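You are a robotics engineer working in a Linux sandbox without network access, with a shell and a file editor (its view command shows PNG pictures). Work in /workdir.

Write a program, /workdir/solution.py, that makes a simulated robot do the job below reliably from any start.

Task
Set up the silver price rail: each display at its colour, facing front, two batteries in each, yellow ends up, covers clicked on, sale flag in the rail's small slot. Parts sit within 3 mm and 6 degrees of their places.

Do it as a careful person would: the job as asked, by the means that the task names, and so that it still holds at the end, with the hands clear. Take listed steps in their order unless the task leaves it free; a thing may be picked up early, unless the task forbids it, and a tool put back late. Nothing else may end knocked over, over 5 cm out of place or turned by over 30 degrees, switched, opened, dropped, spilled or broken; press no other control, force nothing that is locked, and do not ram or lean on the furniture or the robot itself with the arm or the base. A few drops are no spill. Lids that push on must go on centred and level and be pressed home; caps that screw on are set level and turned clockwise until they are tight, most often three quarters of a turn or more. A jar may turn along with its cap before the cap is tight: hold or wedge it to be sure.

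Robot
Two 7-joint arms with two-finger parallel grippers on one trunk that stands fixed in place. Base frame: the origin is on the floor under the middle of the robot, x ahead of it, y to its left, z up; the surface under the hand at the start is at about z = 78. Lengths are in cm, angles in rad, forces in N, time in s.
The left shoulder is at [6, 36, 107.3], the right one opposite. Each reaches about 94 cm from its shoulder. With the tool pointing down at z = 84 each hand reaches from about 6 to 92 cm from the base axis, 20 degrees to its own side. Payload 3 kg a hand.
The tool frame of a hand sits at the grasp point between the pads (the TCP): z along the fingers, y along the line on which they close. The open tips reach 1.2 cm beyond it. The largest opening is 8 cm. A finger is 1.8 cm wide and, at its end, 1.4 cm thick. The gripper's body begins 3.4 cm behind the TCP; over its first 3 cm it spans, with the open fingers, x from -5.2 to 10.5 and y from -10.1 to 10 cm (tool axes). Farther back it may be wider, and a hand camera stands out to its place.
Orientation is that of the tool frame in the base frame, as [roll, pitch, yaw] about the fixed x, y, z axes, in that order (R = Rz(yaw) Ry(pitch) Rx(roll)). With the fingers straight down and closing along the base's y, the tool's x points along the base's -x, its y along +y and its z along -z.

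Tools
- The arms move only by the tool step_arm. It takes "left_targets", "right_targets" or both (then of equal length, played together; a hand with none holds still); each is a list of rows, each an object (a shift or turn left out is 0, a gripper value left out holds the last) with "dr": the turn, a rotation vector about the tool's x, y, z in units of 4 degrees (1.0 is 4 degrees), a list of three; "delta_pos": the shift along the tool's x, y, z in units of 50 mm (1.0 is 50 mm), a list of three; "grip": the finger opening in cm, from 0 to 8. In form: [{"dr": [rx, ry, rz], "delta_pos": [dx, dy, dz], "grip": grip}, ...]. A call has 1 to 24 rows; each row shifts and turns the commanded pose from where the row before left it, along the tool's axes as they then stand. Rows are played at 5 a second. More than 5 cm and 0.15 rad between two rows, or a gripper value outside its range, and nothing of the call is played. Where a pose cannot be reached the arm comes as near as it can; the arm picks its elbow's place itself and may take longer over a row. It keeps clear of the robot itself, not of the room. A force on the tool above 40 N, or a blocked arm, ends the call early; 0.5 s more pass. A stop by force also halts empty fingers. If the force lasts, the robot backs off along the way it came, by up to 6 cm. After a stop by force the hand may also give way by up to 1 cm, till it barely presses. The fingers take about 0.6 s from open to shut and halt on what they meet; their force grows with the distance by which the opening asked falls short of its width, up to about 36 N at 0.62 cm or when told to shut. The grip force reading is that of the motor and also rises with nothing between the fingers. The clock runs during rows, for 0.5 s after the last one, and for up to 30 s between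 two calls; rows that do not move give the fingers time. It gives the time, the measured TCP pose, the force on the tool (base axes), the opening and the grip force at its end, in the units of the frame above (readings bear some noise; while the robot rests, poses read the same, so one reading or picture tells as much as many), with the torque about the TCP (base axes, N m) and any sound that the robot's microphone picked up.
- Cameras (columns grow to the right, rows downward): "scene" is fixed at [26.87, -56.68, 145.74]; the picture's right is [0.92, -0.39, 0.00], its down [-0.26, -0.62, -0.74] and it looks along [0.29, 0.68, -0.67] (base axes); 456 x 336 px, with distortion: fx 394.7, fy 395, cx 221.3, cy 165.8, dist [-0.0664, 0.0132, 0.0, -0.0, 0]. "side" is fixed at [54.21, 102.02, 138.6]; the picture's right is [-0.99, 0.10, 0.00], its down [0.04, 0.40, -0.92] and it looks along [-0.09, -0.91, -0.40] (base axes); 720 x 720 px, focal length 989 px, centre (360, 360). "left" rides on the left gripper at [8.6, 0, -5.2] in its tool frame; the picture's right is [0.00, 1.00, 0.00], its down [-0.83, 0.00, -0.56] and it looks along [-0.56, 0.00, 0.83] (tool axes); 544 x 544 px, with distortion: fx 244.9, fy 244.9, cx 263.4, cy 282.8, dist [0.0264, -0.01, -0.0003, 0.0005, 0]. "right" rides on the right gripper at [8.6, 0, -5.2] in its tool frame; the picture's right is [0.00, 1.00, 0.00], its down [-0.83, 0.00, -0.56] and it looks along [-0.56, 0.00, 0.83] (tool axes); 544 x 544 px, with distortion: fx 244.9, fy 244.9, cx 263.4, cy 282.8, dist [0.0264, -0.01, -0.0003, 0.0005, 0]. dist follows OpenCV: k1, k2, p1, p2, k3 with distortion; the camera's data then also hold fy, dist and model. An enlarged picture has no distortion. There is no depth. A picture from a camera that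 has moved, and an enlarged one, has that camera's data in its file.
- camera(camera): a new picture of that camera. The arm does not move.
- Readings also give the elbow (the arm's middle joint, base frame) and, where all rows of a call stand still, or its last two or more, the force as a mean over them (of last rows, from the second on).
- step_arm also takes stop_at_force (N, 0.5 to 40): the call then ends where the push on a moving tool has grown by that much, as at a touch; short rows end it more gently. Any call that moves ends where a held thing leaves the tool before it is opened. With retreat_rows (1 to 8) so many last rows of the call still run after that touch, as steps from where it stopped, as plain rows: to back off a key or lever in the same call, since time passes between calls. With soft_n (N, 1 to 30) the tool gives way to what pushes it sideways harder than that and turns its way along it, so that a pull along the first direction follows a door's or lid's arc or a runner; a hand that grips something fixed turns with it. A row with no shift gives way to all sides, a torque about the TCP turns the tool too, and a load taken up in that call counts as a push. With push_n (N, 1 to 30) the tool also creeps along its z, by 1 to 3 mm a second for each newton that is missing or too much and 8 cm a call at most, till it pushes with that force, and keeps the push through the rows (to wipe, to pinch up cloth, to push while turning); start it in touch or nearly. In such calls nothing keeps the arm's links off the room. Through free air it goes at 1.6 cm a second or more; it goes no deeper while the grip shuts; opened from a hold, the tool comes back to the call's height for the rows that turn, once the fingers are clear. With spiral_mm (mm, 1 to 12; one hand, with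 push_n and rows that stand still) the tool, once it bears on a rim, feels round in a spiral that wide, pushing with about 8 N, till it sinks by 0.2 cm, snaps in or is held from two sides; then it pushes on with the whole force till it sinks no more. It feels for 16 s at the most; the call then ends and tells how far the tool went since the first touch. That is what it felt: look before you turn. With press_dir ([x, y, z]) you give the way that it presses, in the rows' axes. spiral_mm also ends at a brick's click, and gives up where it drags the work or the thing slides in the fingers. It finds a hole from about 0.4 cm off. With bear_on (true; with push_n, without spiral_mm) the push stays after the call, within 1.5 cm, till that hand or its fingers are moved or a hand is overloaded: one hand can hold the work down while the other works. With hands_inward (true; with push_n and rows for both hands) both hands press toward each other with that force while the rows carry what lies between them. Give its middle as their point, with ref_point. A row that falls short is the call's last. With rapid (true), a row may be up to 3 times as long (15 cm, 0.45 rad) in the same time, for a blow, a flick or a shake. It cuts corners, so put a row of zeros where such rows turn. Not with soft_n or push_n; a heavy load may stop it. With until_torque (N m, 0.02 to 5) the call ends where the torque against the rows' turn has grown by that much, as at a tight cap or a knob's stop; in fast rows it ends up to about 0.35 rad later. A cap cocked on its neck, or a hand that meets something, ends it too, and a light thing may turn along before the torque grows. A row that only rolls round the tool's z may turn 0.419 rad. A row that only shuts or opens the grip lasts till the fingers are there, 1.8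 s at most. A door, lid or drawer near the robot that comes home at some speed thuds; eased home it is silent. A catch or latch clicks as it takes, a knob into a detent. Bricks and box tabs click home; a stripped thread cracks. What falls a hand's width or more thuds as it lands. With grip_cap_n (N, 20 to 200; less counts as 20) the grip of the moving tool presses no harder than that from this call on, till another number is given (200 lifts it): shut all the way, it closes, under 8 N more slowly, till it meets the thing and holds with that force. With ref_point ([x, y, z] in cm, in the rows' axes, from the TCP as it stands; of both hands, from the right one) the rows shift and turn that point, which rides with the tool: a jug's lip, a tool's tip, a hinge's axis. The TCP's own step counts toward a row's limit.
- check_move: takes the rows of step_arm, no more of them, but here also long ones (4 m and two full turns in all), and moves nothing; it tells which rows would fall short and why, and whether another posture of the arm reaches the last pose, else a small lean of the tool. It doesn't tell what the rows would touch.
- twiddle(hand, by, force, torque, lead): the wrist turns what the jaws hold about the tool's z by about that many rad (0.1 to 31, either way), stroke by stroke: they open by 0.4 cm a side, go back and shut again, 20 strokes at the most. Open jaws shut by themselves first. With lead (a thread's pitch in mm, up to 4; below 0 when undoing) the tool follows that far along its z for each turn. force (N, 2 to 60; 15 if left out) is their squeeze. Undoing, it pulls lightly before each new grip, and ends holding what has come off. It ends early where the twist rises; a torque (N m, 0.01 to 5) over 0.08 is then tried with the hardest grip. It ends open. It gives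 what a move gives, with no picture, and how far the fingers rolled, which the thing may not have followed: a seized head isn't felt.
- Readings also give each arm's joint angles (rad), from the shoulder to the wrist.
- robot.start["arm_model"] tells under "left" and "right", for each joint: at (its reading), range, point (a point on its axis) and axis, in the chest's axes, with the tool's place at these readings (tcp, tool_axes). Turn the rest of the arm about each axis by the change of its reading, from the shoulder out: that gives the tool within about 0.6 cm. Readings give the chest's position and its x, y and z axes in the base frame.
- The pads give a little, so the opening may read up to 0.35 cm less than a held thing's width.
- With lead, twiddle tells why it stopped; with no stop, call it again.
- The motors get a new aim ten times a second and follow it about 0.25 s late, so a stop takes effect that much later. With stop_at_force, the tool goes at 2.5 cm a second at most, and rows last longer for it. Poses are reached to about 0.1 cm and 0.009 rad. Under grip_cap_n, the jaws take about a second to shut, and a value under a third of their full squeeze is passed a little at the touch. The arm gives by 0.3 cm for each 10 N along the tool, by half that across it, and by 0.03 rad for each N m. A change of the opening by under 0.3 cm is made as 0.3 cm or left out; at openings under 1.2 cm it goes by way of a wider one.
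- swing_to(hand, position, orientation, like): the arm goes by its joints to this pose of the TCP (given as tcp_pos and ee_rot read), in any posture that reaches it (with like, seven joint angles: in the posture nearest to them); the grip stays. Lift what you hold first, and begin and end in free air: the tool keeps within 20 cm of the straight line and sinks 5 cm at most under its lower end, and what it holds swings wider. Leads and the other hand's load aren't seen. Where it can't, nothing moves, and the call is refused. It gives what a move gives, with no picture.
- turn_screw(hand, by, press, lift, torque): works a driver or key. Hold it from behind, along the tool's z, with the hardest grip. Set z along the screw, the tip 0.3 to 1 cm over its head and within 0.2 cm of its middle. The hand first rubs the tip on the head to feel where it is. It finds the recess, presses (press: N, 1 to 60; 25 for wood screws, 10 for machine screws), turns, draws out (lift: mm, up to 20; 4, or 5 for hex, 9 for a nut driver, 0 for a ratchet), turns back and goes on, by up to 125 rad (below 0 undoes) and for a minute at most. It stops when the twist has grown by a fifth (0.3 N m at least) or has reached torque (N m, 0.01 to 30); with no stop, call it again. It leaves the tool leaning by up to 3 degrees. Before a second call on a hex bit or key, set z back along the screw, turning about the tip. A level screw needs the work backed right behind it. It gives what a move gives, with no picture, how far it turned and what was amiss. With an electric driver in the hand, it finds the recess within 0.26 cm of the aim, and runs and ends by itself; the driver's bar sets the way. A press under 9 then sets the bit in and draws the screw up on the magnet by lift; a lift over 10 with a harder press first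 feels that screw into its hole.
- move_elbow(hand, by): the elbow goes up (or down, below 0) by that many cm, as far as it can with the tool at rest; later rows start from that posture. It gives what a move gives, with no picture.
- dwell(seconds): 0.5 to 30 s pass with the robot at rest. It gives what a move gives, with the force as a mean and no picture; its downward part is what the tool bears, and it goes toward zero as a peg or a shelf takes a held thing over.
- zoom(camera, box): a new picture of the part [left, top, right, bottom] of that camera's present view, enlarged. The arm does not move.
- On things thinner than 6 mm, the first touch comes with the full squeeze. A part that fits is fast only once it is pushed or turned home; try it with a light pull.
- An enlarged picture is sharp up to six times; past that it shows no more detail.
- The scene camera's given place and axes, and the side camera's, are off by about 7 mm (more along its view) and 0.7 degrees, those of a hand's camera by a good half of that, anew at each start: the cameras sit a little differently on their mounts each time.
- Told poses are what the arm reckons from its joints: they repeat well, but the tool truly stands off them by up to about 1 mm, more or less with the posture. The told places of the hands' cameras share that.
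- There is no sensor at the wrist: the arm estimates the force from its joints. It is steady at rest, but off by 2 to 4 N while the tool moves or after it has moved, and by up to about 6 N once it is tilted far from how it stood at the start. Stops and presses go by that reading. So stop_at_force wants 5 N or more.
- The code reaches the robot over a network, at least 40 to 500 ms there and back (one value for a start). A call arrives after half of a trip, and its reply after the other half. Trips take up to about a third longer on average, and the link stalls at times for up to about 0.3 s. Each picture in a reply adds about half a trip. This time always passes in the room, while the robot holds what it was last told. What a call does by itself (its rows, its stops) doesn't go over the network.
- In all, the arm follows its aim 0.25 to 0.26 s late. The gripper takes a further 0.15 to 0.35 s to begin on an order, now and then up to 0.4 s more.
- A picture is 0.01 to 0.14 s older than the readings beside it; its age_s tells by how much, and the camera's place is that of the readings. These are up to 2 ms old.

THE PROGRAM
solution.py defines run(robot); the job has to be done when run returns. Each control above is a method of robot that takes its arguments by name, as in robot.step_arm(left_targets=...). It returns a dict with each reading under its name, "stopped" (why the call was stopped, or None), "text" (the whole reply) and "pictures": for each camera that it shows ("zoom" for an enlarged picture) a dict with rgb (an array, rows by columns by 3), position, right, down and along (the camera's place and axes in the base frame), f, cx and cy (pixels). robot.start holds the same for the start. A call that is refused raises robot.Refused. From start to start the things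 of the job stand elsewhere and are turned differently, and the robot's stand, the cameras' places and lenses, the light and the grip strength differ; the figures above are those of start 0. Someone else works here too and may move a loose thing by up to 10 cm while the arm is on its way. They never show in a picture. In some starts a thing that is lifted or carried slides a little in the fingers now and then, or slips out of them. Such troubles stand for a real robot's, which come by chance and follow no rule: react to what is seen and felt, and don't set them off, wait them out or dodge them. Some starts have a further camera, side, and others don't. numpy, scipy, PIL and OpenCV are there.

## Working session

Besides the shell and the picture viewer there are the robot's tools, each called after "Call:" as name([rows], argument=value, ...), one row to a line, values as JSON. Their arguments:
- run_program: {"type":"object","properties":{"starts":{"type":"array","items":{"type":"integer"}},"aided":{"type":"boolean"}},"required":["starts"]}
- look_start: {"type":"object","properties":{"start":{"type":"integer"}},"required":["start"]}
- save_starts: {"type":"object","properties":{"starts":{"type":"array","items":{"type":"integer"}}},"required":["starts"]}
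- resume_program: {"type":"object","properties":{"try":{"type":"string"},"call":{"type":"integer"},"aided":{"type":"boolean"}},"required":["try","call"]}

Start 0 reads:
t: 0.0
left_tcp_pos: [48.54, 24.57, 107.99]
left_ee_rot: [-3.14, 0.002, -3.141]
left_ft_force: [0.0, 0.0, 0.0]
left_wrist_torque: [0.0, 0.0, 0.0]
left_width: 8.0
left_grasp_force: 0.1
left_joint angles: [0.122, -0.333, 0.131, 2.402, 0.049, 1.07, 0.222]
left_elbow: [3.29, 35.2, 139.81]
right_tcp_pos: [62.22, -21.26, 108.4]
right_ee_rot: [3.141, 0.0, 3.142]
right_ft_force: [0.0, 0.0, 0.0]
right_wrist_torque: [0.0, 0.0, 0.0]
right_width: 8.0
right_grasp_force: 0.1
right_joint angles: [0.168, 0.091, 0.091, 1.92, -0.01, 1.131, 0.264]
right_elbow: [16.81, -33.38, 138.01]
chest position: [-0.01, 0.01, 107.31]
chest axes: [[1.0, -0.0002, 0.0], [0.0002, 1.0, 0.0], [0.0, 0.0, 1.0]]
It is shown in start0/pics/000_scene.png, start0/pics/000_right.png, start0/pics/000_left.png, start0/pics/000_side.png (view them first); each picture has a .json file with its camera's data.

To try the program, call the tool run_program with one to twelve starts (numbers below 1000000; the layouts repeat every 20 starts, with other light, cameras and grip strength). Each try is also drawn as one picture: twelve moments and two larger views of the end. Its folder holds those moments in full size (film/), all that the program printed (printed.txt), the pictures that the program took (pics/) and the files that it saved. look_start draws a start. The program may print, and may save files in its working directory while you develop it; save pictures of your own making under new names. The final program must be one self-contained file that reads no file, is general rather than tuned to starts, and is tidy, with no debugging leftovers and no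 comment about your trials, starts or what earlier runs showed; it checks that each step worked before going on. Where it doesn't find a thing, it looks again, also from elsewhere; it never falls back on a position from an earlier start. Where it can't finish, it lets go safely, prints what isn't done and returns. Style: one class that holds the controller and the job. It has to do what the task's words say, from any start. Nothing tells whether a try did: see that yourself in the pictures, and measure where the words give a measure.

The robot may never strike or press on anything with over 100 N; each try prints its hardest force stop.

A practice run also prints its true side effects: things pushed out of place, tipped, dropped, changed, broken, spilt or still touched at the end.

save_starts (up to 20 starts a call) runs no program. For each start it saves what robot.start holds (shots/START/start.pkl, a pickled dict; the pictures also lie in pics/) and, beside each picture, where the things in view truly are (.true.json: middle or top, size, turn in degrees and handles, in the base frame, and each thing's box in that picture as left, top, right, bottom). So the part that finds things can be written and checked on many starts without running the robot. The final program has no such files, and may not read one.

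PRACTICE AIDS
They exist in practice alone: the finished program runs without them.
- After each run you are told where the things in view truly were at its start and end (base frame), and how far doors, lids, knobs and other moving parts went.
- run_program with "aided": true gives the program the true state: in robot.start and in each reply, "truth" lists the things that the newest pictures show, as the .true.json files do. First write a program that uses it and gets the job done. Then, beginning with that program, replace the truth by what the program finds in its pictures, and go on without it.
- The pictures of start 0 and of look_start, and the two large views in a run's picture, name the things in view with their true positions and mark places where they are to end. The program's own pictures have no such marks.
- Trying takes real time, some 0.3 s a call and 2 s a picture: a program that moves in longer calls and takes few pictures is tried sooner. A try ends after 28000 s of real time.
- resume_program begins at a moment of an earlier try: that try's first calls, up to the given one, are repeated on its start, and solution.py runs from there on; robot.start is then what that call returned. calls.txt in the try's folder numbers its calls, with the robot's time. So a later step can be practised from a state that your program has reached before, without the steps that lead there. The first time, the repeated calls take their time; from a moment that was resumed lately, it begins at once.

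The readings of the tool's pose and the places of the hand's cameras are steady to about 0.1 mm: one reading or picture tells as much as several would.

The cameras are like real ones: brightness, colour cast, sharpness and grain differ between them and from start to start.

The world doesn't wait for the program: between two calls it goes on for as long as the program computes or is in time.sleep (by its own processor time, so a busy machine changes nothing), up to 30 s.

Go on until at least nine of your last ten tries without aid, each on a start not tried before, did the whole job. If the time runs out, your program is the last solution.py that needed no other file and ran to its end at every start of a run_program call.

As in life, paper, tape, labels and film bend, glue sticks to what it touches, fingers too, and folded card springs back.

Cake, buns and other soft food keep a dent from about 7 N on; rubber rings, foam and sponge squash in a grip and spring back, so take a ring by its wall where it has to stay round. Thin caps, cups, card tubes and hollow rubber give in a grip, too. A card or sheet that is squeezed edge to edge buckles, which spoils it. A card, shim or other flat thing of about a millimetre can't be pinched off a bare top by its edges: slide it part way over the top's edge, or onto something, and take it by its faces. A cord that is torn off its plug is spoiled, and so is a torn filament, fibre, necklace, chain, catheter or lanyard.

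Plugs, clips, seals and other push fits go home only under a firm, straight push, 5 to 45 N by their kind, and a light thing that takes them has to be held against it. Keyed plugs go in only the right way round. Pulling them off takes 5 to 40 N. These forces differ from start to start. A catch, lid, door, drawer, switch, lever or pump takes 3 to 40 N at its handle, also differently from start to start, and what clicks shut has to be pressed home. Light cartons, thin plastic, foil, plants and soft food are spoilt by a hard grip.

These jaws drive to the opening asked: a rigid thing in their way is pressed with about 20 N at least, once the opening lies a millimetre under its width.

```bash
cd /workdir; ls -laR . | head -50; for f in start0/pics/*.json; do echo $f; cat $f; echo; done; nproc; free -g; python3 -V
```

```text
.:
total 16
drwxr-xr-x  4 agent agent 4096 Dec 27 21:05 .
drwxr-xr-x 22 root  root  4096 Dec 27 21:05 ..
drwxr-xr-x  2 agent agent 4096 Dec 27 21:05 pics
drwxr-xr-x  3 agent agent 4096 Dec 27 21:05 start0

./pics:
total 8
drwxr-xr-x 2 agent agent 4096 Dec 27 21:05 .
drwxr-xr-x 4 agent agent 4096 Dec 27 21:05 ..

./start0:
total 12
drwxr-xr-x 3 agent agent 4096 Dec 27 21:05 .
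drwxr-xr-x 4 agent agent 4096 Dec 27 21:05 ..
drwxr-xr-x 2 agent agent 4096 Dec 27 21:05 pics

./start0/pics:
total 1728
drwxr-xr-x 2 agent agent   4096 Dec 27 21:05 .
drwxr-xr-x 3 agent agent   4096 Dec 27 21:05 ..
-rw-r--r-- 1 agent agent    270 Jan  1  1970 000_left.json
-rw-r--r-- 1 agent agent 392234 Jan  1  1970 000_left.png
-rw-r--r-- 1 agent agent    270 Jan  1  1970 000_right.json
-rw-r--r-- 1 agent agent 354096 Jan  1  1970 000_right.png
-rw-r--r-- 1 agent agent    269 Jan  1  1970 000_scene.json
-rw-r--r-- 1 agent agent 239267 Jan  1  1970 000_scene.png
-rw-r--r-- 1 agent agent    195 Jan  1  1970 000_side.json
-rw-r--r-- 1 agent agent 750093 Jan  1  1970 000_side.png
start0/pics/000_left.json
{"position": [39.89, 24.59, 113.11], "right": [0.0006, 1.0, -0.0006], "down": [0.8264, -0.0001, 0.563], "along": [0.563, -0.0009, -0.8264], "f": 244.9, "cx": 263.4, "cy": 282.8, "fy": 244.9, "dist": [0.0264, -0.01, -0.0003, 0.0005, 0], "model": "radial", "age_s": 0.018}
start0/pics/000_right.json
{"position": [53.54, -21.2, 113.58], "right": [0.0014, 1.0, -0.0003], "down": [0.8274, -0.001, 0.5616], "along": [0.5616, -0.001, -0.8274], "f": 244.9, "cx": 263.4, "cy": 282.8, "fy": 244.9, "dist": [0.0264, -0.01, -0.0003, 0.0005, 0], "model": "radial", "age_s": 0.027}
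start0/pics/000_scene.json
{"position": [26.87, -56.68, 145.74], "right": [0.9202, -0.3916, 0.0], "down": [-0.2626, -0.617, -0.7418], "along": [0.2905, 0.6826, -0.6706], "f": 394.7, "cx": 221.3, "cy": 165.8, "fy": 395.0, "dist": [-0.0664, 0.0132, 0.0, -0.0, 0], "model": "radial", "age_s": 0.049}
start0/pics/000_side.json
{"position": [54.21, 102.02, 138.6], "right": [-0.9949, 0.1013, 0.0], "down": [0.0408, 0.4009, -0.9152], "along": [-0.0927, -0.9105, -0.403], "f": 989.1, "cx": 360.0, "cy": 360.0, "age_s": 0.034}
2
               total        used        free      shared  buff/cache   available
Mem:               3           0           3           0           0           3
Swap:              0           0           0
Python 3.13.15
```

View /workdir/start0/pics/000_scene.png

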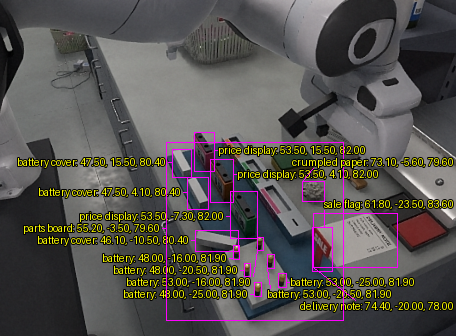

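View /workdir/start0/pics/000_right.png

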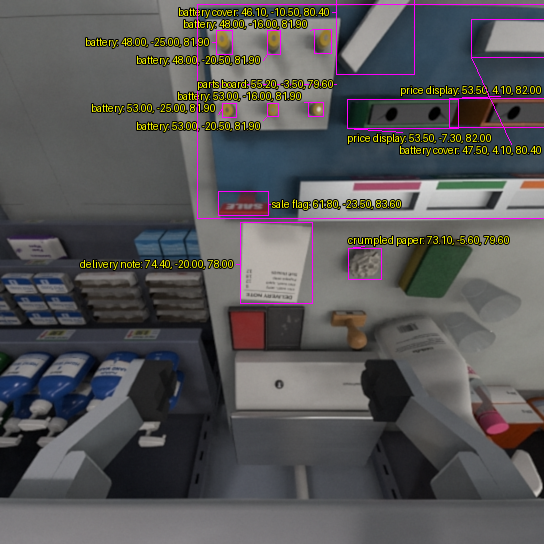

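View /workdir/start0/pics/000_left.png

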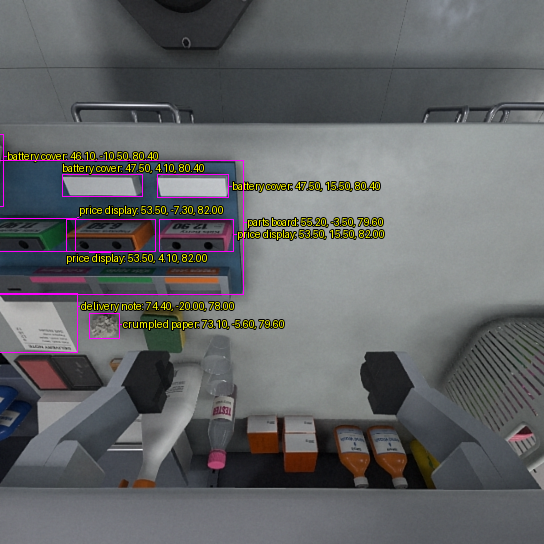

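View /workdir/start0/pics/000_side.png

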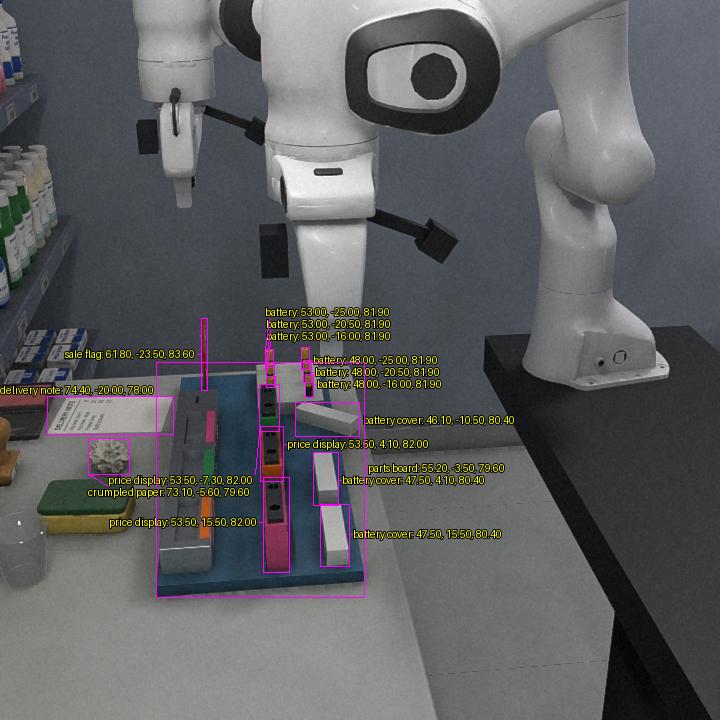

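Call:
save_starts(starts=[0,1,2,3,4,5,6,7,8,9,10,11,12,13,14,15,16,17,18,19])

```text
shots/0: start.pkl, pics/000_scene.true.json, pics/000_right.true.json, pics/000_left.true.json, pics/000_side.true.json
shots/1: start.pkl, pics/000_scene.true.json, pics/000_right.true.json, pics/000_left.true.json, pics/000_side.true.json
shots/2: start.pkl, pics/000_scene.true.json, pics/000_right.true.json, pics/000_left.true.json, pics/000_side.true.json
shots/3: start.pkl, pics/000_scene.true.json, pics/000_right.true.json, pics/000_left.true.json, pics/000_side.true.json
shots/4: start.pkl, pics/000_scene.true.json, pics/000_right.true.json, pics/000_left.true.json, pics/000_side.true.json
shots/5: start.pkl, pics/000_scene.true.json, pics/000_right.true.json, pics/000_left.true.json, pics/000_side.true.json
shots/6: start.pkl, pics/000_scene.true.json, pics/000_right.true.json, pics/000_left.true.json, pics/000_side.true.json
shots/7: start.pkl, pics/000_scene.true.json, pics/000_right.true.json, pics/000_left.true.json, pics/000_side.true.json
shots/8: start.pkl, pics/000_scene.true.json, pics/000_right.true.json, pics/000_left.true.json, pics/000_side.true.json
shots/9: start.pkl, pics/000_scene.true.json, pics/000_right.true.json, pics/000_left.true.json, pics/000_side.true.json
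shots/10: start.pkl, pics/000_scene.true.json, pics/000_right.true.json, pics/000_left.true.json, pics/000_side.true.json
shots/11: start.pkl, pics/000_scene.true.json, pics/000_right.true.json, pics/000_left.true.json, pics/000_side.true.json
shots/12: start.pkl, pics/000_scene.true.json, pics/000_right.true.json, pics/000_left.true.json, pics/000_side.true.json
shots/13: start.pkl, pics/000_scene.true.json, pics/000_right.true.json, pics/000_left.true.json, pics/000_side.true.json
shots/14: start.pkl, pics/000_scene.true.json, pics/000_right.true.json, pics/000_left.true.json, pics/000_side.true.json
shots/15: start.pkl, pics/000_scene.true.json, pics/000_right.true.json, pics/000_left.true.json, pics/000_side.true.json
shots/16: start.pkl, pics/000_scene.true.json, pics/000_right.true.json, pics/000_left.true.json, pics/000_side.true.json
shots/17: start.pkl, pics/000_scene.true.json, pics/000_right.true.json, pics/000_left.true.json, pics/000_side.true.json
shots/18: start.pkl, pics/000_scene.true.json, pics/000_right.true.json, pics/000_left.true.json, pics/000_side.true.json
shots/19: start.pkl, pics/000_scene.true.json, pics/000_right.true.json, pics/000_left.true.json, pics/000_side.true.json
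```

```bash
cd /workdir; ls -la shots/0 shots/0/pics; cat shots/0/pics/000_side.true.json; echo; python3 -c "
import pickle
d=pickle.load(open('shots/0/start.pkl','rb'))
for k,v in d.items():
    if k=='pictures':
        for c,p in v.items(): print(c,{a:(b.shape if a=='rgb' else b) for a,b in p.items()})
    else: print(k,repr(v))
"; pip list 2>/dev/null
```

```text
shots/0:
total 3720
drwxr-xr-x  3 agent agent    4096 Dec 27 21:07 .
drwxr-xr-x 22 agent agent    4096 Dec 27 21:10 ..
drwxr-xr-x  2 agent agent    4096 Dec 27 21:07 pics
-rw-r--r--  1 agent agent 3795784 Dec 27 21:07 start.pkl

shots/0/pics:
total 1744
drwxr-xr-x 2 agent agent   4096 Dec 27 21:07 .
drwxr-xr-x 3 agent agent   4096 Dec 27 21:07 ..
-rw-r--r-- 1 agent agent    270 Jan  1  1970 000_left.json
-rw-r--r-- 1 agent agent 395400 Jan  1  1970 000_left.png
-rw-r--r-- 1 agent agent   2442 Jan  1  1970 000_left.true.json
-rw-r--r-- 1 agent agent    270 Jan  1  1970 000_right.json
-rw-r--r-- 1 agent agent 343823 Jan  1  1970 000_right.png
-rw-r--r-- 1 agent agent   2580 Jan  1  1970 000_right.true.json
-rw-r--r-- 1 agent agent    269 Jan  1  1970 000_scene.json
-rw-r--r-- 1 agent agent 225109 Jan  1  1970 000_scene.png
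-rw-r--r-- 1 agent agent   2652 Jan  1  1970 000_scene.true.json
-rw-r--r-- 1 agent agent    195 Jan  1  1970 000_side.json
-rw-r--r-- 1 agent agent 777409 Jan  1  1970 000_side.png
-rw-r--r-- 1 agent agent   2650 Jan  1  1970 000_side.true.json
{"time_s": 0.0, "things": [{"name": "price display", "centre": [53.5, 4.1, 82.0], "size": [8.4, 2.2, 6.8], "yaw": -90.0, "tilt": 0, "foot_top_z": [78.6, 85.4], "box": [260, 426, 283, 481]}, {"name": "battery", "centre": [53.0, -16.0, 81.9], "size": [1.0, 1.0, 4.4], "yaw": -90.0, "tilt": 0, "foot_top_z": [79.7, 84.1], "box": [266, 376, 275, 387]}, {"name": "battery", "centre": [53.0, -20.5, 81.9], "size": [1.0, 1.0, 4.4], "yaw": -90.0, "tilt": 0, "foot_top_z": [79.7, 84.1], "box": [266, 362, 274, 384]}, {"name": "price display", "centre": [53.5, -7.3, 82.0], "size": [8.4, 2.2, 6.8], "yaw": -90.0, "tilt": 0, "foot_top_z": [78.6, 85.4], "box": [259, 384, 279, 431]}, {"name": "battery", "centre": [53.0, -25.0, 81.9], "size": [1.0, 1.0, 4.4], "yaw": -90.0, "tilt": 0, "foot_top_z": [79.7, 84.1], "box": [265, 349, 273, 367]}, {"name": "battery", "centre": [48.0, -16.0, 81.9], "size": [1.0, 1.0, 4.4], "yaw": -90.0, "tilt": 0, "foot_top_z": [79.7, 84.1], "box": [305, 374, 313, 397]}, {"name": "price display", "centre": [53.5, 15.5, 82.0], "size": [8.4, 2.2, 6.8], "yaw": -90.0, "tilt": 0, "foot_top_z": [78.6, 85.4], "box": [263, 477, 289, 572]}, {"name": "battery", "centre": [48.0, -20.5, 81.9], "size": [1.0, 1.0, 4.4], "yaw": -90.0, "tilt": 0, "foot_top_z": [79.7, 84.1], "box": [303, 360, 311, 382]}, {"name": "battery", "centre": [48.0, -25.0, 81.9], "size": [1.0, 1.0, 4.4], "yaw": -90.0, "tilt": 0, "foot_top_z": [79.7, 84.1], "box": [301, 347, 309, 369]}, {"name": "sale flag", "centre": [61.8, -23.5, 83.6], "size": [5.2, 0.4, 10.8], "yaw":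 -90.0, "tilt": 2, "foot_top_z": [78.2, 89.0], "box": [201, 318, 207, 390]}, {"name": "battery cover", "centre": [47.5, 4.1, 80.4], "size": [8.4, 2.2, 2.0], "yaw": -90.0, "tilt": 0, "foot_top_z": [79.4, 81.4], "box": [313, 452, 338, 505]}, {"name": "battery cover", "centre": [46.1, -10.5, 80.4], "size": [8.4, 2.2, 2.0], "yaw": 142.0, "tilt": 0, "foot_top_z": [79.4, 81.4], "box": [295, 402, 359, 436]}, {"name": "battery cover", "centre": [47.5, 15.5, 80.4], "size": [8.4, 2.2, 2.0], "yaw": -90.0, "tilt": 0, "foot_top_z": [79.4, 81.4], "box": [320, 504, 349, 566]}, {"name": "delivery note", "centre": [74.4, -20.0, 78.0], "size": [10.5, 14.8, 0.0], "yaw": -95.0, "tilt": 0, "foot_top_z": [78.0, 78.0], "box": [47, 396, 173, 434]}, {"name": "parts board", "centre": [55.2, -3.5, 79.6], "size": [48.4, 20.5, 3.2], "yaw": -90.0, "tilt": 0, "foot_top_z": [78.0, 81.2], "box": [156, 362, 364, 597]}, {"name": "crumpled paper", "centre": [73.1, -5.6, 79.6], "corners": [[75.3, -6.6, 79.5], [74.6, -3.9, 79.9], [71.0, -4.2, 79.6], [71.6, -7.2, 79.6]], "top_z": 81.6, "box": [88, 438, 129, 474]}]}
stopped None
text 't: 0.0\nleft_tcp_pos: [48.54, 24.57, 107.99]\nleft_ee_rot: [-3.14, 0.002, -3.141]\nleft_ft_force: [0.0, 0.0, 0.0]\nleft_wrist_torque: [0.0, 0.0, 0.0]\nleft_width: 8.0\nleft_grasp_force: 0.1\nleft_joint angles: [0.122, -0.333, 0.131, 2.402, 0.049, 1.07, 0.222]\nleft_elbow: [3.29, 35.2, 139.81]\nright_tcp_pos: [62.22, -21.26, 108.4]\nright_ee_rot: [3.141, 0.0, 3.142]\nright_ft_force: [0.0, 0.0, 0.0]\nright_wrist_torque: [0.0, 0.0, 0.0]\nright_width: 8.0\nright_grasp_force: 0.1\nright_joint angles: [0.168, 0.091, 0.091, 1.92, -0.01, 1.131, 0.264]\nright_elbow: [16.81, -33.38, 138.01]\nchest position: [-0.01, 0.01, 107.31]\nchest axes: [[1.0, -0.0002, 0.0], [0.0002, 1.0, 0.0], [0.0,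 0.0, 1.0]]'
t 0.0
left_tcp_pos [48.54, 24.57, 107.99]
left_ee_rot [-3.14, 0.002, -3.141]
left_ft_force [0.0, 0.0, 0.0]
left_wrist_torque [0.0, 0.0, 0.0]
left_width 8.0
left_grasp_force 0.1
left_joint angles [0.122, -0.333, 0.131, 2.402, 0.049, 1.07, 0.222]
left_elbow [3.29, 35.2, 139.81]
right_tcp_pos [62.22, -21.26, 108.4]
right_ee_rot [3.141, 0.0, 3.142]
right_ft_force [0.0, 0.0, 0.0]
right_wrist_torque [0.0, 0.0, 0.0]
right_width 8.0
right_grasp_force 0.1
right_joint angles [0.168, 0.091, 0.091, 1.92, -0.01, 1.131, 0.264]
right_elbow [16.81, -33.38, 138.01]
chest position [-0.01, 0.01, 107.31]
chest axes [[1.0, -0.0002, 0.0], [0.0002, 1.0, 0.0], [0.0, 0.0, 1.0]]
scene {'position': array([ 26.87, -56.68, 145.74]), 'right': array([ 0.9202, -0.3916,  0.    ]), 'down': array([-0.2626, -0.617 , -0.7418]), 'along': array([ 0.2905,  0.6826, -0.6706]), 'f': 394.7, 'cx': 221.3, 'cy': 165.8, 'fy': 395.0, 'dist': array([-0.0664,  0.0132,  0.    , -0.    ,  0.    ]), 'model': 'radial', 'age_s': 0.049, 'rgb': (336, 456, 3)}
right {'position': array([ 53.54, -21.2 , 113.58]), 'right': array([ 1.4e-03,  1.0e+00, -3.0e-04]), 'down': array([ 0.8274, -0.001 ,  0.5616]), 'along': array([ 0.5616, -0.001 , -0.8274]), 'f': 244.9, 'cx': 263.4, 'cy': 282.8, 'fy': 244.9, 'dist': array([ 0.0264, -0.01  , -0.0003,  0.0005,  0.    ]), 'model': 'radial', 'age_s': 0.027, 'rgb': (544, 544, 3)}
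left {'position': array([ 39.89,  24.59, 113.11]), 'right': array([ 6.e-04,  1.e+00, -6.e-04]), 'down': array([ 8.264e-01, -1.000e-04,  5.630e-01]), 'along': array([ 0.563 , -0.0009, -0.8264]), 'f': 244.9, 'cx': 263.4, 'cy': 282.8, 'fy': 244.9, 'dist': array([ 0.0264, -0.01  , -0.0003,  0.0005,  0.    ]), 'model': 'radial', 'age_s': 0.018, 'rgb': (544, 544, 3)}
side {'position': array([ 54.21, 102.02, 138.6 ]), 'right': array([-0.9949,  0.1013,  0.    ]), 'down': array([ 0.0408,  0.4009, -0.9152]), 'along': array([-0.0927, -0.9105, -0.403 ]), 'f': 989.1, 'cx': 360.0, 'cy': 360.0, 'age_s': 0.034, 'rgb': (720, 720, 3)}
arm_model {'left': {'at': [0.12182, -0.33336, 0.13125, 2.40175, 0.04957, 1.06936, 0.22218], 'range': [[-2.86234, 2.86234], [-1.72788, 1.72788], [-2.86234, 2.86234], [0.10472, 3.03687], [-2.86234, 2.86234], [-0.57596, 3.12414], [-3.64774, 2.07694]], 'point': [[6.0, 36.0, 0.0], [6.0, 36.0, 0.0], [-4.26, 37.26, 29.86], [3.28, 35.25, 32.54], [39.91, 26.55, 21.37], [39.91, 26.55, 21.37], [48.51, 24.6, 10.68]], 'axis': [[0.0, 0.0, -1.0], [0.1215, 0.9926, 0.0], [0.3248, -0.0398, -0.9449], [0.2432, 0.969, 0.0428], [-0.8561, 0.1937, 0.4792], [0.2203, 0.9754, -0.0007], [-0.0015, 0.001, 1.0]], 'slides': [False, False, False, False, False, False, False], 'tcp': [48.53, 24.59, 0.68], 'tool_axes': [[-1.0, -0.0002, -0.0015], [-0.0002, 1.0, -0.001], [0.0015, -0.001, -1.0]]}, 'right': {'at': [0.16808, 0.09146, 0.09146, 1.92004, -0.00977, 1.1308, 0.26389], 'range': [[-2.86234, 2.86234], [-1.72788, 1.72788], [-2.86234, 2.86234], [0.10472, 3.03687], [-2.86234, 2.86234], [-0.57596, 3.12414], [-3.64774, 2.07694]], 'point': [[6.0, -36.0, 0.0], [6.0, -36.0, 0.0], [8.84, -35.52, 31.47], [16.78, -33.41, 30.72], [53.74, -23.53, 21.82], [53.74, -23.53, 21.82], [62.24, -21.24, 11.11]],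 'axis': [[0.0, 0.0, 1.0], [-0.1673, 0.9859, 0.0], [0.09, 0.0153, 0.9958], [-0.2563, 0.9666, 0.0083], [0.8735, 0.2353, -0.4262], [-0.2603, 0.9655, -0.0005], [-0.0001, -0.0005, -1.0]], 'slides': [False, False, False, False, False, False, False], 'tcp': [62.23, -21.25, 1.11], 'tool_axes': [[-1.0, 0.0005, 0.0001], [0.0005, 1.0, -0.0005], [-0.0001, -0.0005, -1.0]]}}
```

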